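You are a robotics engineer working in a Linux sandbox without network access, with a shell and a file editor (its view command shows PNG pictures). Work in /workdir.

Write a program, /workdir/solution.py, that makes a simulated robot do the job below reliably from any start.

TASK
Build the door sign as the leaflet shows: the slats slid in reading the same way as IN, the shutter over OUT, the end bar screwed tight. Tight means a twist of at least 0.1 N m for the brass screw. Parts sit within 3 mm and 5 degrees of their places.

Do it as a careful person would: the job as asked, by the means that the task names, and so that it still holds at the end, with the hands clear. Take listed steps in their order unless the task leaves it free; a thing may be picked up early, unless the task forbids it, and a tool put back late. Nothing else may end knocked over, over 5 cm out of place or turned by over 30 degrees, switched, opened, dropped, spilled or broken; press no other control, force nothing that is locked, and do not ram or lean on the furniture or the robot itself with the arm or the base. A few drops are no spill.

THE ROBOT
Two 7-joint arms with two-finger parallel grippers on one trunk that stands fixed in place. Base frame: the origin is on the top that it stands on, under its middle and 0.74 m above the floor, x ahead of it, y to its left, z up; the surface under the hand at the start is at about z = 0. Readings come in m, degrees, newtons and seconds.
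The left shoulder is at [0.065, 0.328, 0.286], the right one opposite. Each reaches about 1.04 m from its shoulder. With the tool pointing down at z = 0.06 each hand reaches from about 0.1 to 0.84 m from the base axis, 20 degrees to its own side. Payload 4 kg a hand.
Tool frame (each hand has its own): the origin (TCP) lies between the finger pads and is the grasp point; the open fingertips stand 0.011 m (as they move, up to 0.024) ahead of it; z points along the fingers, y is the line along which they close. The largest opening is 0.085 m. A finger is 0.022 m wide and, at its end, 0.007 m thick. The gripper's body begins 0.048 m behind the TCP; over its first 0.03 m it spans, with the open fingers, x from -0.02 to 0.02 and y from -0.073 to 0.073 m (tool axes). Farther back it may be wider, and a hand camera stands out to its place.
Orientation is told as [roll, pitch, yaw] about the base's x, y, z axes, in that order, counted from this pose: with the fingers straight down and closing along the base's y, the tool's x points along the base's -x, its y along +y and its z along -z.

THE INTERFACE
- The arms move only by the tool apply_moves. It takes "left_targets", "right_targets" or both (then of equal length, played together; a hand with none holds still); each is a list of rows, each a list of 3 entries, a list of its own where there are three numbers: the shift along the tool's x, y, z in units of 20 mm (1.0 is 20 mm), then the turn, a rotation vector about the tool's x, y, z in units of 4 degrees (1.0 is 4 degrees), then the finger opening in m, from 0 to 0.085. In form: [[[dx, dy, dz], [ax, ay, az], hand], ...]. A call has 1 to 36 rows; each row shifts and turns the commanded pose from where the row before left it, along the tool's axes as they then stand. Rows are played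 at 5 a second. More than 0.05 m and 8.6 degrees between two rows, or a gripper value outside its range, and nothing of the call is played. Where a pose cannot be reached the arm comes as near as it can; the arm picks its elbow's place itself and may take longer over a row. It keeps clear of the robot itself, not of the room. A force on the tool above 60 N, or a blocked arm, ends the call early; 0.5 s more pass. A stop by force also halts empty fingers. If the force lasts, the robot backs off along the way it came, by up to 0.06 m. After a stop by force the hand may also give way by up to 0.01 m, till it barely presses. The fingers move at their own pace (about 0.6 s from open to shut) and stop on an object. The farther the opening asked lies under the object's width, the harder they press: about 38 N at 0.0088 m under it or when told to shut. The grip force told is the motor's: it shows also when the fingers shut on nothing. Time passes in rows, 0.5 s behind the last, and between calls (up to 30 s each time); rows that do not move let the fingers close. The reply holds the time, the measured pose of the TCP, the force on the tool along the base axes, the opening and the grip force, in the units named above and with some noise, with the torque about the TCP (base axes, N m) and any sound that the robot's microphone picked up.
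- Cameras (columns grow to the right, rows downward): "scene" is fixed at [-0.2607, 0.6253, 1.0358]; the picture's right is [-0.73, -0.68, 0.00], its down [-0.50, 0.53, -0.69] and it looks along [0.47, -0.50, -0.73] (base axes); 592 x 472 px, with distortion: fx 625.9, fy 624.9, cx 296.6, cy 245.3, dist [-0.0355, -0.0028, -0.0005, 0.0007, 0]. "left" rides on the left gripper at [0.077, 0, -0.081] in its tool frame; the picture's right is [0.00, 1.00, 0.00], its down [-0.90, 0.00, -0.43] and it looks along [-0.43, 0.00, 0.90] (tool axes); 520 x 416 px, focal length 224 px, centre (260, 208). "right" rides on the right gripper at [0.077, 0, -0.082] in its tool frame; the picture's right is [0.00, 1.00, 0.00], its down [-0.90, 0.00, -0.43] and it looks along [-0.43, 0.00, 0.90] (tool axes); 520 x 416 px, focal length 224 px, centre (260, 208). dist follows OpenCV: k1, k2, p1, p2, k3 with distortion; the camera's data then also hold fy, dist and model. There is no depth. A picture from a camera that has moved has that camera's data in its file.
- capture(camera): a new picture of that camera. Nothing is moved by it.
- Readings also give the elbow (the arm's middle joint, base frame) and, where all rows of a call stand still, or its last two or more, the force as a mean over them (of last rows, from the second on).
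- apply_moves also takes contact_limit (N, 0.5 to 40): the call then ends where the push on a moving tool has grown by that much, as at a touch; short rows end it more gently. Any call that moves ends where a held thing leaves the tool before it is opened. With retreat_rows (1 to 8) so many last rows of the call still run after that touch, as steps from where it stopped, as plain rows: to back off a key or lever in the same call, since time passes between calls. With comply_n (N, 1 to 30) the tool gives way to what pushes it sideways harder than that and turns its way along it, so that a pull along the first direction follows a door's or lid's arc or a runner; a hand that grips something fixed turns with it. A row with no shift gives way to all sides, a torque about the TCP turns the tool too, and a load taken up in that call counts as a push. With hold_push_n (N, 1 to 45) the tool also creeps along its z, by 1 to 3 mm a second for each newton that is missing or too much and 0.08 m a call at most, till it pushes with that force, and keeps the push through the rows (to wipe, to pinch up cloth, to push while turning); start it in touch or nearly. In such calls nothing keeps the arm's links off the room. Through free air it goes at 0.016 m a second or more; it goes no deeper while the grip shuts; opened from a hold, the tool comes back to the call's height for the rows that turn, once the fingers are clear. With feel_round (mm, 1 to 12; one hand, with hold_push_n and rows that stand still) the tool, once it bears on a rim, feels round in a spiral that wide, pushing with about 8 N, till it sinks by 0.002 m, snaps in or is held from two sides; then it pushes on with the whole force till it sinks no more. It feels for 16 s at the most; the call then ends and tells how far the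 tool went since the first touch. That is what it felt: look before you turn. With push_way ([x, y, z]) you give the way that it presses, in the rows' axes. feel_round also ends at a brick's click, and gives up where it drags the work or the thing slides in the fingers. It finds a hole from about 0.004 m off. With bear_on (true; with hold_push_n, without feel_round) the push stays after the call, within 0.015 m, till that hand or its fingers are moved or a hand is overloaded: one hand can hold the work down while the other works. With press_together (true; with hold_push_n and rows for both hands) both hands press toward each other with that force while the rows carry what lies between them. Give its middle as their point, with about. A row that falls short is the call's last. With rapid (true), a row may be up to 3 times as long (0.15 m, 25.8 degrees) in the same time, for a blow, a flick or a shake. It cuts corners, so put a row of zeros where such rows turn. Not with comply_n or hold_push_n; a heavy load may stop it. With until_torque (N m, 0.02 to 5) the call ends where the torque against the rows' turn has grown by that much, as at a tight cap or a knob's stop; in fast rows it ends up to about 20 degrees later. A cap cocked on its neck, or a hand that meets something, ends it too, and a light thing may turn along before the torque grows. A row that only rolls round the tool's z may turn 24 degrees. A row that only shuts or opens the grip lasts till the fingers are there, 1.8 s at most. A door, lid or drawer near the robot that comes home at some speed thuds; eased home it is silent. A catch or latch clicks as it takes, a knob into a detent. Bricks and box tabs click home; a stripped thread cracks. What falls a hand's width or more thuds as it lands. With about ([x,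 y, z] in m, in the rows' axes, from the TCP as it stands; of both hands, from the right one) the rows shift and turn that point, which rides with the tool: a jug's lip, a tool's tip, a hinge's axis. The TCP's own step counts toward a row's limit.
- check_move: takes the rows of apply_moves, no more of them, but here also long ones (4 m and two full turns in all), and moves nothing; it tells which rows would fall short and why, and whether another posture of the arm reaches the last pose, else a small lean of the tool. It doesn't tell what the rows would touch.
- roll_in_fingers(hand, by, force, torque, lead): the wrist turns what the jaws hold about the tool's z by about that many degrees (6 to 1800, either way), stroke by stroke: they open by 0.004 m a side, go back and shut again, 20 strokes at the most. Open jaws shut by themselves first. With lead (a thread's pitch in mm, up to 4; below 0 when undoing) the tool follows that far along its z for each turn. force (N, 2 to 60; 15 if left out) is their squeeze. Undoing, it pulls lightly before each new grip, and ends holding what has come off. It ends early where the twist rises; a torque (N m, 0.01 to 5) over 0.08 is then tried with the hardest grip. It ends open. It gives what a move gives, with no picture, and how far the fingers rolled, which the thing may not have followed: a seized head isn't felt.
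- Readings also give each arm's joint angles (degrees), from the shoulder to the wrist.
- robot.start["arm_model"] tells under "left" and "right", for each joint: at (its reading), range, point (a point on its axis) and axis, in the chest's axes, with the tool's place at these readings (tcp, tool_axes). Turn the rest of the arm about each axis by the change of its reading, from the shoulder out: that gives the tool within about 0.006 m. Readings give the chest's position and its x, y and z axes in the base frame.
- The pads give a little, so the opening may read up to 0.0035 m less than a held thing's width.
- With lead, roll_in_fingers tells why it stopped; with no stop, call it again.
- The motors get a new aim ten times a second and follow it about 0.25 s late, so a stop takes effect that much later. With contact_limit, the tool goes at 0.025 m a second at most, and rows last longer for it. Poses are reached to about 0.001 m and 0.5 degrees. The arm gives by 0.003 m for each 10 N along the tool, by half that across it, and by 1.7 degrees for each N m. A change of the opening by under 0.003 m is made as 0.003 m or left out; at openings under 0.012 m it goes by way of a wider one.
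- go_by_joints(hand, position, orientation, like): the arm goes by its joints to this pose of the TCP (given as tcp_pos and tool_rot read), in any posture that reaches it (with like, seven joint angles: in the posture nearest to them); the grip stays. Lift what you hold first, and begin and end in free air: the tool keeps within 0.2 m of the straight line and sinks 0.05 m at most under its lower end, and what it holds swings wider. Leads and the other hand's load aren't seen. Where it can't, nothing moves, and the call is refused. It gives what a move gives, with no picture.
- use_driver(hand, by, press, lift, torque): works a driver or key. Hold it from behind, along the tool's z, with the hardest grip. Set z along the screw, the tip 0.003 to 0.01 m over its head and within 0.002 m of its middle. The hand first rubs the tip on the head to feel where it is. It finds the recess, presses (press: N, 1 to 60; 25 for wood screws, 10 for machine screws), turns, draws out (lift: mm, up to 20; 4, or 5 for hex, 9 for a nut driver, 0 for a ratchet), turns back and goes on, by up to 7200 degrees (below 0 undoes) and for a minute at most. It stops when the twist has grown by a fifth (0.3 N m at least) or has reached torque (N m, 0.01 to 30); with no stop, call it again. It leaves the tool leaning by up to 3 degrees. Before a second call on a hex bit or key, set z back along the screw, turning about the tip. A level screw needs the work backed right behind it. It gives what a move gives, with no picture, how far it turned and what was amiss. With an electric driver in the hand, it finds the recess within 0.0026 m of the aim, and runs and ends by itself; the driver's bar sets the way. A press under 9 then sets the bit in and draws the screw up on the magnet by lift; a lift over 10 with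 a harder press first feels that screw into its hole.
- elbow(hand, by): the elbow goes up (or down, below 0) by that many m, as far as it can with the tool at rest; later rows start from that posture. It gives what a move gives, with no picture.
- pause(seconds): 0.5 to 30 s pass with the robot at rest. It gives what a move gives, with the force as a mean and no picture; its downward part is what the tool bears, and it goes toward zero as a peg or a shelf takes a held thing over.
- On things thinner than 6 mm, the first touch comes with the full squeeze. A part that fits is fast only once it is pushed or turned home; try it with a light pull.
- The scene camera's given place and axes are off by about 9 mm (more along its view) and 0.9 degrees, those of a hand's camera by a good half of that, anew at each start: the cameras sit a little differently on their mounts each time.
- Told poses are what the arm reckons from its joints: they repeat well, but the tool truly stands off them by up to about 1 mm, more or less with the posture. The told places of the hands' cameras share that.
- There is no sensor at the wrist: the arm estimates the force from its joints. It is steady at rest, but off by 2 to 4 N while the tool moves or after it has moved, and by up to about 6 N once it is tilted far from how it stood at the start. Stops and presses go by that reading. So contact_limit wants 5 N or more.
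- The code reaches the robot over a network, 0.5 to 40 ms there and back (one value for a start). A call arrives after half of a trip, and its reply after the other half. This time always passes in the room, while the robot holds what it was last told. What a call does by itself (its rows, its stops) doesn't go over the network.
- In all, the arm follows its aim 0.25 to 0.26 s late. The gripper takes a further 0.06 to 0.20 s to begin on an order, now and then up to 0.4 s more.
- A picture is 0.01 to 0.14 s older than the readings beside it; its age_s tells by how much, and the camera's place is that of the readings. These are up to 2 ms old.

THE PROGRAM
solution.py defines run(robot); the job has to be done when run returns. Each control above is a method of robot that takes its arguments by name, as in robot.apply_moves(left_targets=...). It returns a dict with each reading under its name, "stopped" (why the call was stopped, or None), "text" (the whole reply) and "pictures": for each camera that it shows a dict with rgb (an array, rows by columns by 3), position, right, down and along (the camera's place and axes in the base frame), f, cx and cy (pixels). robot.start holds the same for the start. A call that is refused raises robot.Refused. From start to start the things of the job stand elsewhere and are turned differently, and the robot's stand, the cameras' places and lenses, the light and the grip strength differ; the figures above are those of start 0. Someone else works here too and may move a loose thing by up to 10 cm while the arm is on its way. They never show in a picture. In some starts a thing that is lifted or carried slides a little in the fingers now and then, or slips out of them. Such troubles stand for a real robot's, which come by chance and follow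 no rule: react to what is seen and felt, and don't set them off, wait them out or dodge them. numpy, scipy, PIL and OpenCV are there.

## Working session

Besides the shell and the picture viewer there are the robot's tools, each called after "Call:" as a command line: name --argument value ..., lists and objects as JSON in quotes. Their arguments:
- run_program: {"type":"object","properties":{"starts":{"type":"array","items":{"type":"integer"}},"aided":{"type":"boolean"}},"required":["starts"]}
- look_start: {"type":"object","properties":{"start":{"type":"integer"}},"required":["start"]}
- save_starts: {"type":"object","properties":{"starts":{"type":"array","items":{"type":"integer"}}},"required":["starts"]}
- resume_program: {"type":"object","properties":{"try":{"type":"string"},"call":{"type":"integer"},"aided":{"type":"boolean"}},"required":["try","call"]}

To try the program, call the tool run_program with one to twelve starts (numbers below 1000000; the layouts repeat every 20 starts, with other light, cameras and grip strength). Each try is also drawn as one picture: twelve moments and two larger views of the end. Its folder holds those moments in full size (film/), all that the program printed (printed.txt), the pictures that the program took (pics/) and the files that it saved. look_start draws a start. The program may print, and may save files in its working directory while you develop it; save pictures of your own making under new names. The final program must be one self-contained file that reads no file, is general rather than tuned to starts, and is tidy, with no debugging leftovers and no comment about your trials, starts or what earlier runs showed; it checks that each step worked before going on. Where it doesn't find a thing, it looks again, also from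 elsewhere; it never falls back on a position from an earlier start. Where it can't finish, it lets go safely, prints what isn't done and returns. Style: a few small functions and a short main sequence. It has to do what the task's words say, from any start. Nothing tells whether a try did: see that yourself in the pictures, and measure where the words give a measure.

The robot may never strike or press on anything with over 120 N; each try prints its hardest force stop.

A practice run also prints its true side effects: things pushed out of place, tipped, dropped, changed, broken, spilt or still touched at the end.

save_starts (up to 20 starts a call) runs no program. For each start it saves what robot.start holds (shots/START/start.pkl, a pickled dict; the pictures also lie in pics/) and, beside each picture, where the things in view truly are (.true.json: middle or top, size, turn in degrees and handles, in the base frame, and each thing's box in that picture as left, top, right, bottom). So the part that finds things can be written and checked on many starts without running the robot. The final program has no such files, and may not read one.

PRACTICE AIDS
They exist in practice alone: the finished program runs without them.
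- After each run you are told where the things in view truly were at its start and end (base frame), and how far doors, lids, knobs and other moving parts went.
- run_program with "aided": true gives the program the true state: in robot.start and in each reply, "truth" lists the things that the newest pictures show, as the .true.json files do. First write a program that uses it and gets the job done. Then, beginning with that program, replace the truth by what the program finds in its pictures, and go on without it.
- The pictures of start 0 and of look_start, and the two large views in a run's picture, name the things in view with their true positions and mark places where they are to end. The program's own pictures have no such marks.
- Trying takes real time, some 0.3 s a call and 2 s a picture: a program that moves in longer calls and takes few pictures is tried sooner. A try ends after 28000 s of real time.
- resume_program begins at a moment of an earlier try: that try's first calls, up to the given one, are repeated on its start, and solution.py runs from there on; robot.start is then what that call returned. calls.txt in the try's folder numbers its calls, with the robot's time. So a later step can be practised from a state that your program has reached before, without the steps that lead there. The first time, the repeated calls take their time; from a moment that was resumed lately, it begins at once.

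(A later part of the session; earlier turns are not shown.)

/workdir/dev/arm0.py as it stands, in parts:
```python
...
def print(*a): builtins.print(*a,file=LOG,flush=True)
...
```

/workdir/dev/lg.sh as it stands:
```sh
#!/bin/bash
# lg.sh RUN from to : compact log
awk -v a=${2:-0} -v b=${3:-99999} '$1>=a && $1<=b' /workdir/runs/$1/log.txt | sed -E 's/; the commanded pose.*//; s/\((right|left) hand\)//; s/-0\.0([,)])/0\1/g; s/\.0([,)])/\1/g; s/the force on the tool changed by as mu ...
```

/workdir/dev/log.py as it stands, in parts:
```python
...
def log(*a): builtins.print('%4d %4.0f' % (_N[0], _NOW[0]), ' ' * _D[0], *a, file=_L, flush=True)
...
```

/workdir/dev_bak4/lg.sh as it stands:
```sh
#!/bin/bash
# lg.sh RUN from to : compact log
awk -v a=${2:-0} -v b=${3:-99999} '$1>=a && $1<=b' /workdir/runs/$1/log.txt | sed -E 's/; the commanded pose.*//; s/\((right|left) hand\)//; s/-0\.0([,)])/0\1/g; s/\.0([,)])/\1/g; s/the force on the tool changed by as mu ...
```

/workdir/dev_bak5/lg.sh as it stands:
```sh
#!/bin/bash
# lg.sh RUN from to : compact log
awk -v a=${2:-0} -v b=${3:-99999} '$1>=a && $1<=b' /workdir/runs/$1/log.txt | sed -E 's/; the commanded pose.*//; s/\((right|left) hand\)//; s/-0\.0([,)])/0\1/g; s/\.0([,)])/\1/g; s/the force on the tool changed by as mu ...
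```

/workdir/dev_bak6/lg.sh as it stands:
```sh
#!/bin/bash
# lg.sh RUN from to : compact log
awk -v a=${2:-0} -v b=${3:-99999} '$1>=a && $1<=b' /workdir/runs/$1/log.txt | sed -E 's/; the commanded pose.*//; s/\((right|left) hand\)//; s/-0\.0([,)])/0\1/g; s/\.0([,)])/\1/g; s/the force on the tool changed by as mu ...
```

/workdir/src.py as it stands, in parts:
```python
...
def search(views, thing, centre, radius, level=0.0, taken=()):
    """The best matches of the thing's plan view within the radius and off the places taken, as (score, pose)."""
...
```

```bash
cd /workdir; cat dev/p2_see.py
```

```text
def block(x0, x1, half, z0, z1, cut=0.0):
    """Corners of a block that is symmetric about y = 0, its upright edges cut off by `cut`."""
    plan = [(x0, half - cut), (x0 + cut, half), (x1 - cut, half), (x1, half - cut)]
    return np.array([(x, side * y, z) for x, y in plan for side in (1, -1) for z in (z0, z1)]) / 1000


def rod(x0, x1, radius):
    """Points round both ends of a cylinder along x."""
    turn = np.radians(np.arange(0, 360, 30))
    return np.array([(x, radius * np.cos(a), radius * np.sin(a)) for x in (x0, x1) for a in turn]) / 1000


# The ink of the slats' words, in cells of 2 x 3 mm.
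FAMILY_DOCTOR = ("48754146203640155246355203762440146553034453025443356654353431575630",
                 "49733257512673367157256100496510057159483039486001117713840274683970",
                 "49853556732457456157256101179200057149483029585001007712840274697930",
                 "59613512654424246256256344268300157464145355136444127720353441683683")
MORNINGS_ONLY = ("26720352133331253321441132532530321332412434100343411530333521276254",
                 "16972793471175282471476241841684326710216842004920681685334911049671",
                 "14597483560066295840424851841417926702742479105920592418934910107921",
                 "15354373153352272362420441742511622643735445111543632411634733516931")
# From the screw's own frame (origin in the head, x towards the tip) to where it lies or stands on the bench.
SCREW_LYING, SCREW_STANDING = frame(z=0.0052) @ pitch(8), frame(z=0.024) @ pitch(90)
SCREW_GRIP = np.linalg.inv(SCREW_LYING) @ frame(z=0.001) @ pointing(50) @ frame(0.011, 0, -fingertip(0.0104))

# One way for a thing to rest: its convex solids, the height of its top face, the turn after which it looks the same,
# the grips for fitting it and those that will do for shifting it.
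Posture = namedtuple("Posture", "solids top symmetry grips spare_grips")


class Thing:
    """A part of the job: how it looks, how it is held, and what is known of its pose."""

    def __init__(self, name, colour, width, least, *postures, marks=(), text=None):
        self.name, self.colour, self.width, self.least, self.marks, self.text = name, colour, width, least, marks, text
        self.postures, self.pose, self.fitted = postures, None, False
        self.assume(postures[0])

    def assume(self, posture):
        self.solids, self.top, self.symmetry, self.grips, self.spare_grips = self.posture = posture
        self.corners = np.vstack(self.solids)
        self.low, self.high = self.corners.min(0), self.corners.max(0)

    @property
    def raised(self):
        """Whether it lies on something other than the bench."""
        return self.pose[2, 3] > 0.001

    def box(self, margin=0.0):
        low, high = self.low * 1000 - margin * 1000, self.high * 1000 + margin * 1000
        return block(low[0], high[0], high[1], 0, self.high[2] * 1000)

    def rim(self):
        """Points round its plan, about 2 cm apart."""
        xs, ys = (np.linspace(self.low[i], self.high[i], int((self.high[i] - self.low[i]) / 0.02) + 2) for i in (0, 1))
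        return np.array([(x, y, 0) for x in xs for y in ys if x in xs[[0, -1]] or y in ys[[0, -1]]])

    def distance(self, points):
        local = moved(np.linalg.inv(self.pose), points)[..., :2]
        return np.linalg.norm(local - np.clip(local, self.low[:2], self.high[:2]), axis=-1)


def from_above(width, tips, reach=0.0):
    """Upright grips with the fingertips at a height: at the middle, and up to `reach` from it."""
    shifts = (0, 0.5, -0.5, 1, -1) if reach else (0,)
    return [frame(shift * reach, 0, tips + fingertip(width), yaw) @ pointing() for shift in shifts for yaw in (180, 0)]


def things():
    board = [block(-115, 115, 62, 0, 16), block(-105.3, 60, 58.9, 16, 21.8), block(-105.3, -99.3, 59, 16, 23.6)]
    marks = [("wood", block(82, 112, 58, 0, 0)), ("green", block(-15, 55, 9, 0, 0) - [0, TRACK, 0])]
    slat, shutter = ([block(-half, half, 15.4, 0, 3, 3), block(-half, half, 12.5, 3, 11, 2)] for half in (79.3, 39.5))
    slat = Posture(slat, 0.011, 360, from_above(0.025, 0.0042)[:1], from_above(0.025, 0.0042, 0.055))
    shutter = Posture(shutter + [block(-5, 5, 10.5, 11, 21)], 0.011, 180, from_above(0.025, 0.0042), from_above(0.025, 0.0042, 0.027))
    bar = Posture([block(-55.8, 55.8, 8.5, 0, 16)], 0.016, 180, from_above(0.017, 0.012), from_above(0.017, 0.009, 0.04))
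    screw = [rod(-1.5, 2, 5), rod(2, 23, 2.5), rod(23, 24, 1.8)]
    askew = [frame(yaw=yaw) @ grip for yaw in (0, 20, -20) for grip in from_above(0.0104, 0.002)]
    lying = Posture([moved(SCREW_LYING, solid) for solid in screw], 0.004, 360, [SCREW_LYING @ SCREW_GRIP], askew)
    round_head = [frame(yaw=yaw) @ SCREW_STANDING @ SCREW_GRIP for yaw in range(0, 360, 30)]
    standing = Posture([moved(SCREW_STANDING, solid) for solid in screw], 0.025, 1, round_head, round_head)
    return [Thing("board", "solid", 0.0463, 0.55, Posture(board, FACE, 360, from_above(0.0463, 0.0172, 0.044), []), marks=marks),
            Thing("name slat", "blue", 0.025, 0.66, slat, text=FAMILY_DOCTOR),
            Thing("hours slat", "yellow", 0.025, 0.66, slat, text=MORNINGS_ONLY),
            Thing("shutter", "grey", 0.025, 0.4, shutter),
            Thing("end bar", "grey", 0.017, 0.4, bar),
            Thing("screw", "brass", 0.0104, 0.4, lying, standing)]


def ramp(value, zero, one):
    return np.clip((value - zero) / (one - zero), 0, 1)


def fill(image, points, value=1):
    cv2.fillConvexPoly(image, cv2.convexHull(np.round(np.clip(points, -9999, 9999) * 8).astype(np.int32)), value, shift=3)


def sample(image, pixels):
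    pixels = pixels.astype(np.float32)
    return cv2.remap(image, pixels[..., 0], pixels[..., 1], cv2.INTER_LINEAR)


class View:
    """A picture of a hand camera, with its geometry and its colours."""

    def __init__(self, arm, picture):
        self.arm, self.tool = arm, arm.pose
        self.axes = np.array([picture["right"], picture["down"], picture["along"]])
        self.focal, self.centre = picture["f"], np.array([picture["cx"], picture["cy"]]) - 0.5
        self.rgb = cv2.GaussianBlur(picture["rgb"].astype(np.float32), (0, 0), 0.7)
        self.clear = np.ones(self.rgb.shape[:2], np.float32)
        half, tip = arm.width / 2, fingertip(arm.width)
        knuckle = tip / 2 - 0.042
        pad = [(x, half + y, tip + z) for x in (-0.013, 0.014) for y, z in ((-0.003, 0.002), (0.011, 0.002), (0.018, -0.054), (-0.003, -0.054))]
        link = [(x, y, z) for x in (-0.02, 0.021) for y, z in ((half - 0.003, knuckle), (half + 0.029, knuckle), (half / 2 + 0.051, -0.055), (0.012, -0.05))]
        for solid in (pad, link, block(-20, 21, 73, -78, -50)):
            for side in (1, -1):
                fill(self.clear, self.project(moved(self.tool, np.array(solid) * [1, side, 1])), 0)
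        if arm.load:
            fill(self.clear, self.project(moved(self.tool @ arm.held, arm.load.corners)), 0)
        red, green, blue = np.log(self.rgb + 8).transpose(2, 0, 1)
        tints = np.array([red - blue, green - (red + blue) / 2, (red + green + blue) / 3])
        bench = (abs(tints[0] + 0.3) < 0.15) & (abs(tints[1] - 0.02) < 0.05) & (self.clear > 0)
        usual = np.median(tints[:, bench], axis=1) if bench.sum() > 500 else np.array([-0.3, 0.02, 4.7])
        warm, verdant, light = (tints - usual[:, None, None]).astype(np.float32)
        self.colours = {
            "light": light,
            "blue": ramp(warm, -0.12, -0.25),
            "yellow": ramp(warm, 0.7, 1.0) * ramp(verdant, 0.12, 0.22),
            "brass": ramp(warm, 0.25, 0.5) * ramp(verdant, -0.12, -0.04) * np.maximum(ramp(warm / 2 - light, 0.25, 0.45), ramp(warm, 0.7, 0.9)),
            "wood": ramp(warm, 0.5, 0.7) * ramp(abs(verdant + 0.04), 0.15, 0.08),
            "green": ramp(verdant, 0.15, 0.3) * ramp(warm, 0.7, 0.5),
            "grey": ramp(warm, 0.13, 0.22) * ramp(warm, 0.55, 0.45) * ramp(abs(verdant + 0.01), 0.08, 0.05) * ramp(light, -0.45, -0.25),
        }
        stain = ramp(warm, 0.75, 0.65) * ramp(abs(verdant - 0.075 * warm), 0.035, 0.02) * ramp(abs(light), 0.4, 0.3) * (warm > 0)
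        self.colours["plain"] = ramp(np.hypot(warm, 2 * verdant), 0.22, 0.13)
        self.colours["solid"] = (1 - self.colours["plain"]) * (1 - stain)
        self.colours["bench"] = 1 - self.colours["solid"]

    def camera(self, mount=None):
        """The camera's place and axes, corrected for how it really sits on its mount."""
        mount = self.arm.mount if mount is None else mount
        return self.tool[:3, 3] + (self.arm.lever + mount[:3]) @ self.axes, Rotation.from_rotvec(mount[3:]).as_matrix() @ self.axes

    def project(self, points, mount=None):
        origin, axes = self.camera(mount)
        local = (points - origin) @ axes.T
        return local[..., :2] / np.maximum(local[..., 2:], 0.005) * self.focal + self.centre


def chart(views, colour, pose, xs, ys):
    """A colour's plan on the grid xs, ys in the plane of the pose; near views count most, unseen is 0."""
    grid = moved(pose, np.stack([*np.meshgrid(xs, ys), np.zeros((len(ys), len(xs)))], -1))
    total, weights = 0.0, 1e-6
    for view in views:
        pixels = view.project(grid)
        weight = sample(view.clear, pixels) / ((grid - view.camera()[0]) ** 2).sum(-1) ** 2
        total, weights = total + weight * sample(view.colours[colour], pixels), weights + weight
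    return (total / weights).astype(np.float32)


def search(views, thing, centre, radius, level=0.0, taken=()):
    """The best matches of the thing's plan view within the radius and off the places taken, as (score, pose)."""
    step = np.clip(radius / 120, 0.0008, 0.002) * (2 if thing.marks else 1)
    size = int((np.hypot(*np.maximum(thing.high, -thing.low)[:2]) + 0.014) / step)
    ticks = np.arange(-int(radius / step) - size, int(radius / step) + size + 1) * step
    parts = [(thing.colour, thing.solids)] + [(colour, [mark]) for colour, mark in thing.marks]
    bench, *layers = [chart(views, colour, frame(*centre, level + thing.top), ticks, ticks) for colour, _ in [("bench", 0)] + parts]
    if thing.text:
        layers[0] = cv2.morphologyEx(layers[0], cv2.MORPH_CLOSE, np.ones((int(0.008 / step) * 2 + 1,) * 2))
    around = np.minimum(1 - layers[0], 1 if level else bench)
    for corners in taken:
        for layer, value in ((layers[0], 0), (around, 0.8)):
            fill(layer, (corners[:, :2] - centre - ticks[0]) / step, value)
    scores = []
    for yaw in range(0, 360, 6):
        masks = np.zeros((len(parts), 2 * size + 1, 2 * size + 1), np.float32)
        for mask, (_, solids) in zip(masks, parts):
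            for points in solids:
                fill(mask, moved(frame(yaw=yaw), points)[:, :2] / step + size)
        gap = cv2.distanceTransform((1 - masks[0]).astype(np.uint8), cv2.DIST_L2, 3) * step
        ring = ((gap > 0.004) & (gap < 0.013)).astype(np.float32)
        apart, *inside = [cv2.matchTemplate(layer, mask / mask.sum(), cv2.TM_CCORR) for layer, mask in zip([around] + layers, [ring, *masks])]
        scores.append(np.mean(inside, 0) * apart**2)
    best, yaws, found = np.max(scores, 0), 6 * np.argmax(scores, 0), []
    for _ in range(4):
        row, column = np.unravel_index(best.argmax(), best.shape)
        found.append((best[row, column], frame(*(centre + ticks[[column + size, row + size]]), level, yaws[row, column])))
        cv2.circle(best, (int(column), int(row)), int(0.03 / step), -1, -1)
    return found


def read(views, slat, pose):
    """The pose, turned round and shifted so that the slat's words match best, and how well they match."""
    letters, fits = cv2.resize(np.float32([list(row) for row in ("0" * 68, *slat.text, "0" * 68)]), (272, 36)), []
    for turned in (pose, pose @ frame(yaw=180)):
        ink = chart(views, "light", turned @ frame(z=slat.top), np.arange(-147.5, 148) / 2000, np.arange(25.5, -26, -1) / 2000)
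        ink = (cv2.GaussianBlur(ink, (0, 0), 1.5) - cv2.blur(ink, (41, 105))) * (1 if slat.colour == "blue" else -1)
        _, match, _, (column, row) = cv2.minMaxLoc(cv2.matchTemplate(ink, letters, cv2.TM_CCOEFF_NORMED))
        fits.append((turned @ frame((column - 12) / 2000, (8 - row) / 2000) if match > slat.least else turned, match))
    return max(fits, key=lambda fit: fit[1])


def hole(view, pose):
    """The middle of the dark round hole near the pose's origin, in the pose's frame, or None."""
    ticks, turns = np.arange(-0.0045, 0.0046, 0.00015), np.arange(24) * np.pi / 12
    middles = np.array([(x, y, 0) for x in ticks for y in ticks])
    inside, outside = (sample(view.colours["light"], view.project(moved(pose, middles[:, None] + radius * np.c_[np.cos(turns), np.sin(turns), 0 * turns])))
                       for radius in (0.0023, 0.0043))
    contrast = np.sort(outside - inside, axis=1)[:, :16].mean(1)
    return middles[contrast > 0.8 * contrast.max(), :2].mean(0) if contrast.max() > 0.2 else None


def outline(view, solids, pose):
    """Points on the silhouette of the solids, and its outward normals in the picture."""
    points, normals, cover = [], [], np.zeros_like(view.clear)
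    for solid in solids:
        flat = view.project(moved(pose, solid))
        fill(cover, flat)
        hull = cv2.convexHull(flat.astype(np.float32), returnPoints=False)[:, 0]
        for i, j in zip(hull, np.roll(hull, -1)):
            along = flat[j] - flat[i]
            count = min(int(np.linalg.norm(along) / 2), 60)
            points += [solid[i] + (solid[j] - solid[i]) * (k + 0.5) / count for k in range(count)]
            normals += [np.array([along[1], -along[0]]) / np.linalg.norm(along)] * count
    points, normals = np.array(points), np.array(normals)
    free = sample(cover, (view.project(moved(pose, points)) + 2.5 * normals)[None])[0] < 0.5
    return points[free], normals[free]


def edges(view, thing, pose, span):
    """Where, within `span` pixels of the silhouette, the background's hue gives way to another."""
    points, normals = outline(view, thing.solids, pose)
    pixels = view.project(moved(pose, points))
    steps = np.arange(-span - 2, span + 2.1, 0.25)
    probes = pixels[:, None] + steps[:, None] * normals[:, None]
    strip = sample(view.rgb, probes) + 8
    behind = strip[:, -6:].mean(1, keepdims=True)
    unlike = np.linalg.norm(np.cross(strip, behind), axis=2) / np.linalg.norm(behind, axis=2) / np.sqrt(np.linalg.norm(strip, axis=2))
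    fall = unlike[:, :-8] - unlike[:, 8:]
    peak = (fall * np.linalg.norm(strip[:, :-8] - strip[:, 8:], axis=2) if span < 3 else fall).argmax(1)
    found = (fall.max(1) > 0.25) & (peak > 0) & (peak < fall.shape[1] - 1)
    if thing.marks:
        found &= sample(view.colours["wood"], probes)[:, -1] < 0.5
    visible = sample(view.clear, probes).min(1) > 0.9
    return points[visible], normals[visible], np.where(found, (pixels * normals).sum(1) + steps[4:-4][peak], np.nan)[visible]


def refine(views, thing, pose, raised=False, guesses=None):
    """Fits the pose to the silhouettes and tells what share of them agrees; the board's ends must agree by themselves.

    A raised thing's height and slope are fitted too. Given a guess for each view, so is the camera's mount.
    """
    arm = views[0].arm
    scale = np.array([0.01, 0.01, 0.01 * raised, 10, 5 * raised, 1] + [0.005] * 3 + [0.01] * 3)[:12 if guesses else 6]
    for span in (10, 6, 3, 2) if thing.marks or raised else (6, 3, 2):
        found = [edges(view, thing, guesses[i] if guesses and span == 10 else pose, span) for i, view in enumerate(views)]

        def changed(change):
            return pose @ frame(*change[:4]) @ pitch(change[4]), arm.mount + change[6:] if guesses else None

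        def gaps(change):
            trial, mount = changed(change)
            return np.concatenate([(view.project(moved(trial, points), mount) * normals).sum(1) + 0.6 * np.tanh(change[5]) - seen
                                   for view, (points, normals, seen) in zip(views, found)])

        change = scale * least_squares(lambda x: np.append(np.nan_to_num(gaps(x * scale)), 0.3 * x), np.zeros(len(scale)),
                                       loss="cauchy", f_scale=span / 5, max_nfev=15).x
        agrees, (pose, mount) = abs(gaps(change)) < 1, changed(change)
        if guesses:
            arm.mount = mount
    ends = agrees[np.concatenate([abs(points[:, 0]) > 0.114 for points, *_ in found])]
    return pose, min(agrees.sum() / max(len(agrees), 20), ends.mean() + 0.1 if len(ends) > 10 else 1)


def fit(views, thing, pose, raised=False):
    """The thing's pose by its silhouette, its words and its hole, and how well the pictures bear that out."""
    pose, share = refine(views, thing, pose, raised)
    if thing.text:
        pose, match = read(views, thing, pose)
        return pose, max(share, match)
    middle = hole(views[0], pose @ frame(z=thing.top)) if thing.name == "end bar" and len(views) == 1 else None
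    return pose if middle is None else pose @ frame(middle[0]), share


def creep(before, after, thing, held):
    """By how many pixels the held thing's ends and middle have shifted between two pictures."""
    shifts = []
    for x in np.linspace(thing.low[0], thing.high[0], 5):
        strips = []
        for view, reach in ((before, 10), (after, 18)):
            spot = before.project(moved(before.tool @ held, [[x, -thing.width / 3, thing.top], [x, thing.width / 3, thing.top]]))
            pixels = np.linspace(*spot, 12)[None] + np.arange(-reach, reach, 0.25)[:, None, None] * [0, 1]
            strip = sample(np.log(view.rgb + 8), pixels)
            strips.append(np.sqrt(np.linalg.norm(strip[4:] - strip[:-4], axis=2) + 0.02))
        match = cv2.matchTemplate(strips[1], strips[0], cv2.TM_CCOEFF_NORMED)[:, 0]
        shifts.append((match.argmax() / 4 - 8, match.max()))
    return np.array(shifts)


def screw_length(view):
    """How far along its axis the gripped screw seems to reach."""
    xs = np.arange(0.01, 0.034, 0.0002)
    shank = moved(view.tool @ np.linalg.inv(SCREW_GRIP), [[(x, y, 0) for x in xs] for y in (-0.001, 0, 0.001)])
    return xs[sample(view.colours["yellow"], view.project(shank)).mean(0) > 0.5].max(initial=0)
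```

```bash
cd /workdir; ls runs | tail -15; grep -n -E "firm|roll |twist ->|feel" runs/042_start19/log.txt | sed -E 's/ +/ /g' | cut -c1-110 | head -90
```

```text
039_start2
040_start2
041_start2
042_start1
042_start10
042_start12
042_start14
042_start17
042_start19
042_start2
042_start4
042_start5
042_start6
042_start7
042_start9
28: 59 149 confirm v59 board -> True s0.81 (233.2,21.9,0.0,-91.0) true(-0.1,0.8,12.0,-1.0) tilt0
29: 61 151 confirm v61 board -> True s0.83 (233.6,22.5,0.0,-91.2) true(0.5,0.4,12.0,-0.8) tilt0
30: 64 154 confirm v64 board -> True s0.95 (233.8,22.7,0.0,-90.5) true(0.7,0.2,12.0,-0.5) tilt0
44: 82 191 confirm v82 name slat -> True s0.72 (455.5,108.7,0.0,-87.8) true(-0.3,0.5,6.0,-0.2) tilt0
45: 84 193 confirm v84 name slat -> True s0.83 (455.1,108.8,0.0,-87.8) true(-0.1,0.9,6.0,-0.2) tilt0
46: 87 196 confirm v87 name slat -> True s0.92 (456.4,109.2,0.0,-88.1) true(0.2,0.6,6.0,0.1) tilt0
50: 90 200 confirm v90 board -> True s0.96 (214.1,20.1,0.0,-62.4) true(0.0,-0.1,12.0,0.4) tilt0
62: 106 223 confirm v106 hours slat -> True s0.84 (349.5,35.1,0.0,-88.6) true(1.1,0.4,6.0,0.6) tilt0
63: 108 224 confirm v108 hours slat -> False s0.12 (349.5,35.1,0.0,-88.6) true(64.3,9.9,5.0,-0.4) tilt0
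75: 125 249 confirm v125 hours slat -> True s0.85 (364.3,-41.9,0.0,-89.3) true(1.1,-0.3,6.0,0.3) tilt0
76: 127 251 confirm v127 hours slat -> True s0.82 (363.6,-41.5,0.0,-89.1) true(1.5,0.4,6.0,0.1) tilt0
78: 131 255 confirm v131 hours slat -> True s0.91 (364.9,-41.4,0.0,-89.6) true(1.6,0.1,6.0,0.6) tilt0
82: 134 258 confirm v134 board -> True s0.98 (211.5,23.2,0.0,-61.8) true(-0.1,-0.5,12.0,-0.2) tilt0
95: 151 283 confirm v151 shutter -> True s0.82 (444.3,-140.3,0.0,60.9) true(1.1,-1.3,11.0,0.1) tilt0
96: 153 284 confirm v153 shutter -> True s0.61 (445.6,-140.1,0.0,60.7) true(0.2,-0.3,11.0,0.3) tilt0
97: 156 288 confirm v156 shutter -> True s0.77 (445.6,-140.3,0.0,60.2) true(-0.4,-0.7,11.0,-0.2) tilt0
101: 159 292 confirm v159 board -> True s0.98 (209.8,24.5,0.0,-62.2) true(-0.3,0.5,12.0,0.2) tilt0
120: 183 341 confirm v183 end bar -> True s0.93 (196.4,-135.0,0.0,175.9) true(-1.6,-0.1,8.0,-179.9) tilt0
123: 186 344 confirm v186 end bar -> True s0.90 (196.9,-135.2,0.0,175.9) true(-1.1,-0.3,8.0,-179.9) tilt0
127: 191 350 confirm v191 end bar -> True s0.81 (197.0,-135.8,0.0,176.9) true(0.0,0.2,8.0,179.1) tilt0
133: 196 356 confirm v196 board -> True s0.98 (209.5,25.9,0.0,-61.8) true(-0.3,-0.4,12.0,-0.2) tilt0
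139: 200 363 feel 0.04
141: 206 375 feel -> 0.02568 
146: 210 379 confirm v210 screw -> True s0.88 (490.9,-53.1,0.0,17.0) true(-0.4,-0.0,4.0,-63.0) tilt82
147: 212 380 confirm v212 screw -> True s0.74 (491.6,-52.1,0.0,18.2) true(-1.4,-0.9,4.0,-64.2) tilt82
148: 215 384 confirm v215 screw -> False s0.05 (491.5,-52.0,0.0,18.3) true(-1.1,-0.2,4.0,-63.3) tilt82
152: 218 388 confirm v218 board -> True s0.62 (205.7,25.1,0.0,-61.8) true(0.7,3.4,12.0,-0.2) tilt0
160: 226 400 confirm v226 screw -> True s0.88 (446.2,-155.4,0.0,29.8) true(-0.7,0.3,4.0,-62.8) tilt82
161: 228 401 confirm v228 screw -> True s0.97 (445.7,-155.1,0.0,30.0) true(-0.4,-0.3,4.0,-63.0) tilt82
162: 231 404 confirm v231 screw -> False s0.05 (445.4,-154.7,0.0,30.4) true(-0.4,-0.8,4.0,-63.4) tilt82
166: 234 408 confirm v234 board -> True s0.67 (205.7,25.3,0.0,-61.7) true(0.9,3.3,12.0,-0.3) tilt0
174: 248 425 feel 0.04
176: 252 431 feel -> 0.03488 
180: 261 454 roll 180.0 xyz [0.2418, -0.0348, 0.0512] q7 55.7 
181: 264 470 roll 180.0 xyz [0.2414, -0.0347, 0.0536] q7 55.2 
182: 267 486 roll 180.0 xyz [0.2413, -0.0344, 0.0524] q7 55.1 
183: 270 502 roll 180.0 xyz [0.2426, -0.0343, 0.0512] q7 54.5 
184: 273 517 roll 180.0 xyz [0.2416, -0.0341, 0.0535] q7 54.4 
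185: 276 533 roll 180.0 xyz [0.2405, -0.0341, 0.0522] q7 53.8 
186: 279 548 roll 180.0 xyz [0.2428, -0.0331, 0.0511] q7 54.0 
187: 282 564 roll 180.0 xyz [0.2407, -0.0343, 0.0532] q7 54.1 
188: 285 580 roll 180.0 xyz [0.239, -0.0336, 0.0524] q7 53.6 
189: 288 595 roll 180.0 xyz [0.2408, -0.0347, 0.051] q7 53.3 
190: 291 604 roll 0.0 xyz [0.2405, -0.0343, 0.0541] q7 -77.3 the grip shut on nothing
191: 294 607 roll 0.0 xyz [0.2413, -0.0354, 0.0537] q7 -77.9 the grip shut on nothing
196: 318 638 firm w10.9 20.7 -0.04
199: 330 654 twist -> 1 
202: 344 677 firm w10.5 20.6 0.16
203: 351 686 firm w10.5 20.7 -0.03
204: 358 694 firm w10.5 20.7 -0.08
207: 364 702 twist -> 3 
210: 372 715 firm w10.5 21.0 -0.03
211: 391 738 firm w10.5 20.7 -0.04
214: 397 745 twist -> 2 
217: 405 759 firm w10.5 21.0 -0.02
218: 418 776 firm w10.5 20.6 0.04
219: 425 784 firm w10.5 21.0 -0.1
222: 431 791 twist -> 3 
225: 457 828 firm w10.5 21.0 -0.05
228: 463 835 twist -> 1 
231: 471 850 firm w10.5 20.7 0.0
234: 495 881 twist -> 1 
237: 521 918 firm w10.5 20.8 -0.02
240: 527 924 twist -> 1 
243: 541 946 firm w10.5 20.7 0.02
246: 559 969 twist -> 1 
249: 579 998 firm w10.5 21.2 -0.1
252: 591 1012 twist -> 1 
255: 598 1027 roll 0.0 xyz [0.2388, -0.0361, 0.0537] q7 -82.3 the grip shut on nothing
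256: 601 1031 roll 0.0 xyz [0.2381, -0.0359, 0.0534] q7 -82.3 the grip shut on nothing
261: 613 1048 firm w10.5 20.7 -0.07
262: 632 1070 firm w10.5 20.5 0.0
265: 638 1078 twist -> 2 
268: 646 1091 firm w10.5 21.2 0.04
271: 670 1122 twist -> 1 
274: 678 1136 firm w10.5 20.7 -0.02
277: 702 1167 twist -> 1 
280: 716 1188 firm w10.5 21.0 -0.06
281: 729 1204 firm w10.5 20.7 0.05
284: 735 1211 twist -> 2 
287: 743 1225 firm w10.5 20.5 0.04
290: 767 1257 twist -> 1 
293: 793 1295 firm w10.5 20.8 0.08
296: 799 1302 twist -> 1 
299: 819 1332 firm w10.5 21.4 0.01
300: 826 1339 firm w10.5 21.0 -0.03
303: 832 1346 twist -> 2 
306: 840 1360 firm w10.5 20.6 0.14
307: 847 1367 firm w10.5 20.8 0.11
310: 865 1391 twist -> 2 
```

```bash
cd /workdir; grep -E "inspect|twist ->" runs/042_start19/log.txt | awk '$1>250' | sed -E 's/ +/ /g; s/inspect.*(sc\([^)]*\)).*/\1/' | tr '\n' ';' | cut -c1-2500; echo; ls runs/042_start19 | head; cat runs/042_start19/printed.txt | head -20
```

```text
 298 610 sc(69.8,0.4,17.0,39.0); 330 654 sc(70.7,-0.1,17.0,-66.0); 330 654 twist -> 1 ; 364 702 sc(70.2,-1.0,17.0,-77.0); 364 702 twist -> 3 ; 397 745 sc(69.3,-0.5,17.0,-78.0); 397 745 twist -> 2 ; 431 791 sc(69.3,-0.5,17.0,-79.0); 431 791 twist -> 3 ; 463 835 sc(70.7,1.1,17.0,-79.0); 463 835 twist -> 1 ; 495 881 sc(70.2,0.2,17.0,-79.0); 495 881 twist -> 1 ; 527 924 sc(70.7,1.1,17.0,-80.0); 527 924 twist -> 1 ; 559 969 sc(70.2,0.2,17.0,-80.0); 559 969 twist -> 1 ; 591 1012 sc(69.8,-0.7,17.0,-81.0); 591 1012 twist -> 1 ; 605 1035 sc(69.3,0.7,17.0,-81.0); 638 1078 sc(70.2,0.2,17.0,-81.0); 638 1078 twist -> 2 ; 670 1122 sc(70.2,0.2,17.0,-82.0); 670 1122 twist -> 1 ; 702 1167 sc(70.7,-1.1,17.0,-82.0); 702 1167 twist -> 1 ; 735 1211 sc(69.8,0.6,17.0,-82.0); 735 1211 twist -> 2 ; 767 1257 sc(69.8,0.6,17.0,-82.0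); 767 1257 twist -> 1 ; 799 1302 sc(70.3,-0.8,17.0,-83.0); 799 1302 twist -> 1 ; 832 1346 sc(70.3,0.5,17.0,-82.0); 832 1346 twist -> 2 ; 865 1391 sc(70.3,0.5,17.0,-83.0); 865 1391 twist -> 2 ; 899 1436 sc(69.9,-0.5,17.0,-83.0); 899 1436 twist -> 3 ; 913 1459 sc(69.9,-0.5,17.0,-83.0); 947 1502 sc(70.8,0.4,17.0,-82.0); 947 1502 twist -> 3 ; 980 1547 sc(70.8,0.4,17.0,-82.0); 980 1547 twist -> 2 ;1013 1592 sc(69.5,-0.2,17.0,-83.0);1013 1592 twist -> 2 ;1046 1637 sc(70.4,-0.5,17.0,-83.0);1046 1637 twist -> 2 ;1079 1681 sc(70.0,-1.5,17.0,-83.0);1079 1681 twist -> 2 ;1111 1725 sc(70.4,0.7,17.0,-83.0);1111 1725 twist -> 1 ;1144 1771 sc(70.4,-0.5,17.0,-83.0);1144 1771 twist -> 2 ;1177 1814 sc(70.4,0.7,17.0,-83.0);1177 1814 twist -> 2 ;1211 1858 sc(69.1,0.1,17.0,-83.0);1211 1858 twist -> 3 ;

calls.txt
film
film.png
log.txt
pics
printed.txt
solution.py
views.pkl
Stopped: the screw does not get tight. Not done: tighten the screw, make sure that the shutter still covers OUT
```

```bash
cd /workdir; W=140 dev/lg.sh 042_start12 | grep -v -E "confirm|route|hole v|settled|follow" | awk '/stand_screw/{f=1} f' | head -130
```

```text
337 529 stand_screw screw
337 529 fetch screw [7] 0.026
337 529 detour screw [7] -> [0.1244,L,(0,0,26.3,180),(461.7,-219.3,0,30)] 
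337 529 pick L screw (0,0,26.3,180)
341 537 locate [v341] screw [0.365, -0.096] 0.13 OK (364.3,-96,0,79.1) true(0.3,-0.6,4,63.9) tilt82
346 542 pick OK 
346 542 carry L (461.7,-219.3,0,30)
348 548 carry OK 
348 548 lower L (461.7,-219.3,0,30)
352 553 pick L screw (-11.5,0,25,0.0 p50)
354 558 locate [v354] screw [0.462, -0.219] 0.13 OK (462.1,-218.2,0,28.8) true(-0.7,0.2,4,63.2) tilt82
359 563 pick OK 
359 563 carry L (274.3,-6.7,50.1,16.3 p-82)
360 565 ! l wanted (451.8,-223.6,51.7,28.4 p50) at (452.2,-223.2,51.5,28.2 p50) w0.0 stopped in row 5 : the held thing left the tool
361 566 find screw
377 593 locate [v371,v374,v377] screw [0.452, -0.223] 0.25 0.22 True OK (473.3,-210.1,0,-154.6) true(9.4,0.1,4,-90.4) tilt82
377 593 carry NO 
377 593 detour screw [7] -> [0.5279,L,(0,0,26.3,180),(461.8,-218.8,0,30)] 
377 593 pick L screw (0,0,26.3,180)
384 611 locate [v384] screw [0.473, -0.21] 0.13 OK (444.7,-224.5,0,29) true(0.7,-0.1,4,86) tilt82
384 611 pick NO 
384 611 pick L screw (-11.5,0,25,0.0 p50)
387 615 locate [v387] screw [0.445, -0.224] 0.13 OK (445.9,-223.4,0,25.9) true(-0.9,0,4,89.1) tilt82
393 621 pick OK 
393 621 carry L (275,-6,47.6,16.7 p-82)
395 625 ! l wanted (296.6,1.1,70.1,17.8) at (326.2,-188.4,59.9,16.6 p33) w0.0 stopped in row 7 : the held thing left the tool
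396 626 find screw
406 638 locate [v400,v403,v406] screw [0.326, -0.188] 0.25 0.22 True OK (358.5,-188,0,-126.5) true(-1.3,0.3,4,90.5) tilt82
406 638 carry NO 
406 638 pick L screw (-11.5,0,25,0.0 p50)
408 647 locate [v408] screw [0.358, -0.188] 0.13 OK (358,-188.5,0,-126.2) true(-2,0.4,4,90.2) tilt82
413 652 pick OK 
413 652 carry L (283.1,-3.4,49.1,-162.4 p-82)
415 656 carry OK 
416 656 locate [v416] board [0.25, 0.08] 0.13 0.15 OK (250.8,80.2,0,-71.9) true(-0.4,1.4,12,-0.1) tilt0
416 656 put_aside L
416 656 carry L (400.8,-249.8,0,0)
418 663 carry OK 
418 663 lower L (400.8,-249.8,0,0)
424 672 inspect 0.07 0 -> v424 na(-19.9,35.9,22,-1) ho(-20.9,0.5,22,0) sh(-61.1,-35.9,27,180) en(69.3,-0.4,18,-90)
424 672 clear_lane 
424 672 pick L screw (-11.5,0,25,0.0 p50)
426 675 locate [v426] screw [0.401, -0.25] 0.13 OK (400.3,-250.6,0,1.7) true(-0.3,0.3,4,90.3) tilt82
431 680 pick OK 
431 680 carry L (273.3,-7.5,49.3,17.6 p-82)
433 684 carry OK 
434 684 steady L v434 NO [24.2,22.6][[0, 0.69], [0.5, 0.71], [-7.25, 0.26], [8, 0.2], [-1, 0.48]] true(10.4,0.6,4.7,96.1 p-7) tilt 32
434 684 put_aside L
434 684 carry L (397.7,-250.9,0,-120)
436 690 carry OK 
436 690 lower L (397.7,-250.9,0,-120)
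437 693 ! l wanted (403.4,-241,47.4,-120.0 p50) at (403.8,-240.5,49.5,-120.0 p45) w0.0 stopped in row 11 : the held thing left the tool
438 694 find screw
448 706 locate [v442,v445,v448] screw [0.404, -0.241] 0.25 0.22 True OK (412.8,-220.5,0,-107.5) true(-1.1,0.2,4,91.5) tilt82
448 706 pick L screw (-11.5,0,25,0.0 p50)
450 714 locate [v450] screw [0.413, -0.221] 0.13 OK (413.2,-221.8,0,-111.5) true(-2.2,0,4,95.5) tilt82
455 719 pick OK 
455 719 carry L (281.3,-4.9,49.6,-163.0 p-82)
457 723 carry OK 
458 723 locate [v458] board [0.249, 0.079] 0.13 0.15 NO (248.9,79.1,0,-71.8) true(-0.9,3.5,12,-0.2) tilt0
458 723 put_aside L
458 723 carry L (398.9,-250.9,0,0)
460 728 ! l wanted (387.6,-250.9,68.3,0) at (333.8,-150.8,68.3,-68.1) w0.0 stopped in row 13 : the held thing left the tool
461 729 find screw
471 739 locate [v465,v468,v471] screw [0.334, -0.151] 0.25 0.22 True OK (333.2,-138,0,116.4) true(-1,-0.3,4,-87.4) tilt82
471 739 carry NO 
473 745 inspect 0.07 0 -> v473 na(-19.9,35.9,22,-1) ho(-20.9,0.5,22,0) sh(-61.1,-35.9,27,180) en(69.3,-0.4,18,-90)
473 745 clear_lane 
473 745 detour screw [7] -> [0.5948,L,(0,0,26.3,180),(310.2,-219.8,0,-150)] 
473 745 pick L screw (0,0,26.3,180)
475 750 locate [v475] screw [0.333, -0.138] 0.13 OK (333.7,-139.3,0,116.4) true(0.3,-0.4,4,-87.4) tilt82
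480 754 pick OK 
480 754 carry L (310.2,-219.8,0,-150)
482 759 carry OK 
482 759 lower L (310.2,-219.8,0,-150)
486 764 pick L screw (-11.5,0,25,0.0 p50)
488 770 locate [v488] screw [0.31, -0.22] 0.13 OK (308.4,-220.5,0,-150.9) true(-2.3,0.3,4,-90.1) tilt82
493 775 pick OK 
493 775 carry L (283.6,-3.6,50,-160.8 p-82)
495 779 carry OK 
496 779 locate [v496] board [0.25, 0.08] 0.13 0.15 OK (250.6,80.1,0,-71.9) true(-0.4,1.6,12,-0.1) tilt0
496 779 put_aside L
496 779 carry L (310.6,-249.9,0,-150)
498 783 carry OK 
498 783 lower L (310.6,-249.9,0,-150)
504 796 inspect 0.07 0 -> v504 na(-19.9,35.9,22,-1) ho(-20.9,0.5,22,0) sh(-61.1,-35.9,27,180) en(69.3,-0.4,18,-90)
504 796 clear_lane 
504 796 pick L screw (-11.5,0,25,0.0 p50)
506 802 locate [v506] screw [0.311, -0.25] 0.13 OK (309.6,-248.9,0,-149.6) true(-1.8,0.5,4,-87.4) tilt82
512 808 pick OK 
512 808 carry L (285.2,-3.2,49.9,-160.7 p-82)
515 814 carry OK 
516 814 locate [v516] board [0.25, 0.08] 0.13 0.15 OK (250.6,80.1,0,-71.8) true(-0.4,1.6,12,-0.2) tilt0
516 814 put_aside L
516 814 carry L (310.6,-249.9,0,-150)
519 820 carry OK 
519 820 lower L (310.6,-249.9,0,-150)
527 836 inspect 0.07 0 -> v527 na(-19.9,35.9,22,-1) ho(-20.9,0.5,22,0) sh(-61.1,-35.9,27,180) en(69.3,-0.4,18,-90)
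527 836 clear_lane 
527 836 pick L screw (-11.5,0,25,0.0 p50)
529 842 locate [v529] screw [0.311, -0.25] 0.13 OK (309.8,-249,0,-150.1) true(-1.8,0.5,4,-87.9) tilt82
536 850 pick OK 
536 850 carry L (285.6,-3.1,50,-162.9 p-82)
538 854 carry OK 
539 854 locate [v539] board [0.251, 0.08] 0.13 0.15 OK (250.8,79.9,0,-71.9) true(-0.6,1.5,12,-0.1) tilt0
539 854 put_aside L
539 854 carry L (310.8,-250.1,0,-150)
541 859 carry OK 
541 859 lower L (310.8,-250.1,0,-150)
548 873 inspect 0.07 0 -> v548 na(-19.9,35.9,22,-1) ho(-20.9,0.5,22,0) sh(-61.1,-35.9,27,180) en(69.3,-0.4,18,-90)
548 873 clear_lane 
548 873 pick L screw (-11.5,0,25,0.0 p50)
551 881 locate [v551] screw [0.311, -0.25] 0.13 OK (309,-249.3,0,-147.4) true(-2,1,4,-89.6) tilt82
559 890 pick OK 
559 890 carry L (285.9,-3,50.2,-160.7 p-82)
563 897 carry OK 
564 897 locate [v564] board [0.25, 0.08] 0.13 0.15 OK (250.4,80.1,0,-71.9) true(-0.3,1.8,12,-0.1) tilt0
564 897 put_aside L
564 897 carry L (310.4,-249.9,0,-150)
568 905 carry OK 
568 905 lower L (310.4,-249.9,0,-150)
579 925 inspect 0.07 0 -> v579 na(-19.9,35.9,22,-1) ho(-20.9,0.5,22,0) sh(-61.1,-35.9,27,180) en(69.3,-0.4,18,-90)
579 925 clear_lane 
579 925 pick L screw (-11.5,0,25,0.0 p50)
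582 933 locate [v582] screw [0.31, -0.25] 0.13 OK (309.3,-248.7,0,-149.6) true(-1.2,0.4,4,-88.4) tilt82
590 942 pick OK 
590 942 carry L (285.8,-2.9,49.6,-160.6 p-82)
594 949 carry OK 
595 949 locate [v595] board [0.25, 0.08] 0.13 0.15 OK (250.6,79.9,0,-71.9) true(-0.6,1.7,12,-0.1) tilt0
595 949 put_aside L
```

```bash
cd /workdir; W=200 dev/lg.sh 042_start12 513 517 | head; python3 dev/rv.py 042_start12 1.5 516 434
```

```text
514 811 settled [-1.247, -0.213, 1.439]
515 814 carry OK 
516 814 confirm v516 board NO s0.45 (250.4,80.2,0,-71.8) true(-0.3,1.8,12,-0.2) tilt0
516 814 locate [v516] board [0.25, 0.08] 0.13 0.15 OK (250.6,80.1,0,-71.8) true(-0.4,1.6,12,-0.2) tilt0
516 814 put_aside L
516 814 carry L (310.6,-249.9,0,-150)
```

View /tmp/o.png

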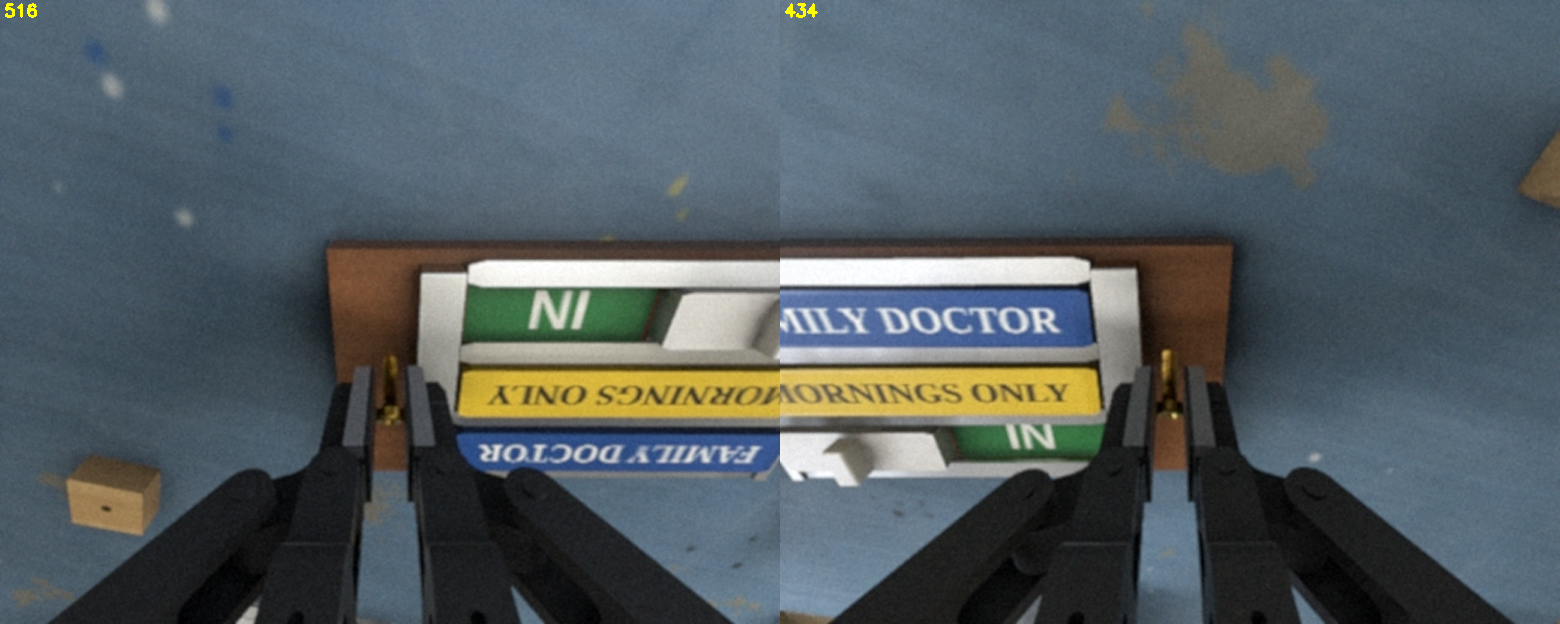

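```bash
cd /workdir; cat > /tmp/tw.py <<'E'
import re,glob
for f in sorted(glob.glob('runs/04[12]_start*/log.txt')+glob.glob('runs/036_start*/log.txt')):
    last=None; out=[]; force=None; byaw=None; lastb=None
    for l in open(f):
        m=re.search(r'follow.*\(([-\d.]+),([-\d.]+),[-\d.]+,([-\d.]+)\) true',l)
        if m: byaw=float(m.group(3))
        m=re.search(r'inspect.*sc\([^,]*,[^,]*,([^,]*),([-\d.]+)',l)
        if m: prev,last=last,float(m.group(2)); pb,lastb=lastb,byaw
        m=re.search(r'firm w[\d.]+ ([\d.]+)',l)
        if m: force=m.group(1)
        m=re.search(r'twist -> (\d)',l)
        if m and prev is not None: out.append('%d:%s(b%.0f)'%(((prev-last+90)%360-90),m.group(1),(pb or 0)-(lastb or 0)))
    if out: print(f.split('/')[1],force,' '.join(out[:12]))
E
python3 /tmp/tw.py; grep -h -o -E "(left|right)_gripper_force[^,]*" runs/042_start19/calls.txt | head -3; sed -n '364p' runs/042_start19/calls.txt | cut -c1-300; cat dev/resume.py
```

```text
036_start13 None 112:1(b-1)
036_start16 None 2:4(b-0)
041_start2 None 2:1(b0) 2:2(b-0) 2:3(b0) 2:3(b0) 2:2(b0) 1:3(b0) 1:3(b0) 1:4(b-0) 1:4(b0)
042_start1 38.4 4:3(b-0) 4:4(b1) -3:4(b0) -4:4(b0)
042_start10 20.9 89:3(b-0) 91:2(b-0) 111:3(b0) 16:3(b-0)
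042_start14 34.8 7:3(b0) 3:4(b0) 0:4(b0) 0:4(b0)
042_start17 43.4 6:4(b0) 2:4(b0) 2:2(b1) 2:4(b-0)
042_start19 20.4 105:1(b0) 11:3(b0) 1:2(b-0) 1:3(b0) 0:1(b0) 0:1(b0) 1:1(b-0) 0:1(b0) 1:1(b0) 0:2(b0) 1:1(b0) 0:1(b0)
042_start6 32.7 7:4(b0) 3:3(b-0) 1:4(b0) 2:4(b-0)
042_start7 40.3 3:4(b0) -4:4(b0) 4:4(b0) 6:3(b0)
364 701.6 s capture


import json as _json, glob as _glob, types as _types
def _restore(robot):
    """Rebuilds the program's state from an earlier logged try."""
    cfg = _json.load(open('/workdir/dev/resume.json'))
    runs = cfg['runs']
    start = int(runs[0].split('start')[1].split('_')[0])
    first = pickle.load(open('/workdir/shots/%d/start.pkl' % (start % 20), 'rb'))
    real = robot.start
    robot.start = {**first, **{k: v for k, v in real.items() if k != 'pictures'}}
    hands = Hands(robot)
    d = '/workdir/runs/' + runs[0]
    V = pickle.load(open(d + '/views.pkl', 'rb'))
    files = [f for f in sorted(_glob.glob(d + '/pics/*.png'), key=lambda f: int(f.split('/')[-1].split('_')[0])) if not f.split('/')[-1].startswith('000_')][-len(V):]
    past = [v for v in V if v['n'] <= cfg['call']]
    for arm in hands.arms:
        mine = [v for v in past if v['side'] == arm.side]
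        arm.mount, arm.lever = mine[-1]['mount'], mine[-1]['lever']
        arm.opening = 0.0 if arm.width < 0.002 else arm.width
        arm.parked = arm.polar(arm.pose)[0] < 0.19
    views = []
    k = next(i for i, v in enumerate(V) if v['poses']['screw'] is not None)
    for v, f in zip(V[:k], files):
        j = _json.load(open(f[:-4] + '.json')); j = j.get('camera', j) if isinstance(j.get('camera'), dict) else j
        j['rgb'] = cv2.imread(f)[..., ::-1].copy()
        views.append(View(_types.SimpleNamespace(pose=v['pose'], width=v['width'], mount=V[k]['mount'] * 0, lever=v['lever'], load=None), j))
    for t in hands.things: t.pose = V[k]['poses'][t.name]
    hands.bench = Bench(views, hands.things, hands.arms)
    for t in hands.things:
        t.pose = past[-1]['poses'][t.name]
        t.fitted = t.pose is None or t.name in cfg.get('fitted', ())
        if t.fitted: t.pose = None
    hands.arms = [arm for arm in hands.arms if arm.polar(hands.board.pose)[0] < 0.85]
    _N[0] = cfg['call']
    return hands
def _show(arm, tag=''):
    r = arm.reply
    log(tag, _p(arm.pose), 'tip %.2f' % ((arm.pose[2, 3] - fingertip(arm.width)) * 1e3), 'err', _s((arm.pose - arm.aim)[:3, 3] * 1e3), 'F', r[arm.side + '_ft_force'], 'M', r[arm.side + '_moment'], 'w%.1f' % (arm.width * 1e3), r[arm.side + '_gripper_force'], 'q7', r[arm.side + '_joint angles'][6], (r['stopped'] or '')[:60])
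def run(robot):
    for t in robot.start.get('truth') or (): _T[t['name']] = t
    hands = _restore(_Robot(robot))
    try: trial(hands)
    except Exception: log(traceback.format_exc())
    log('END', _inboard())
```

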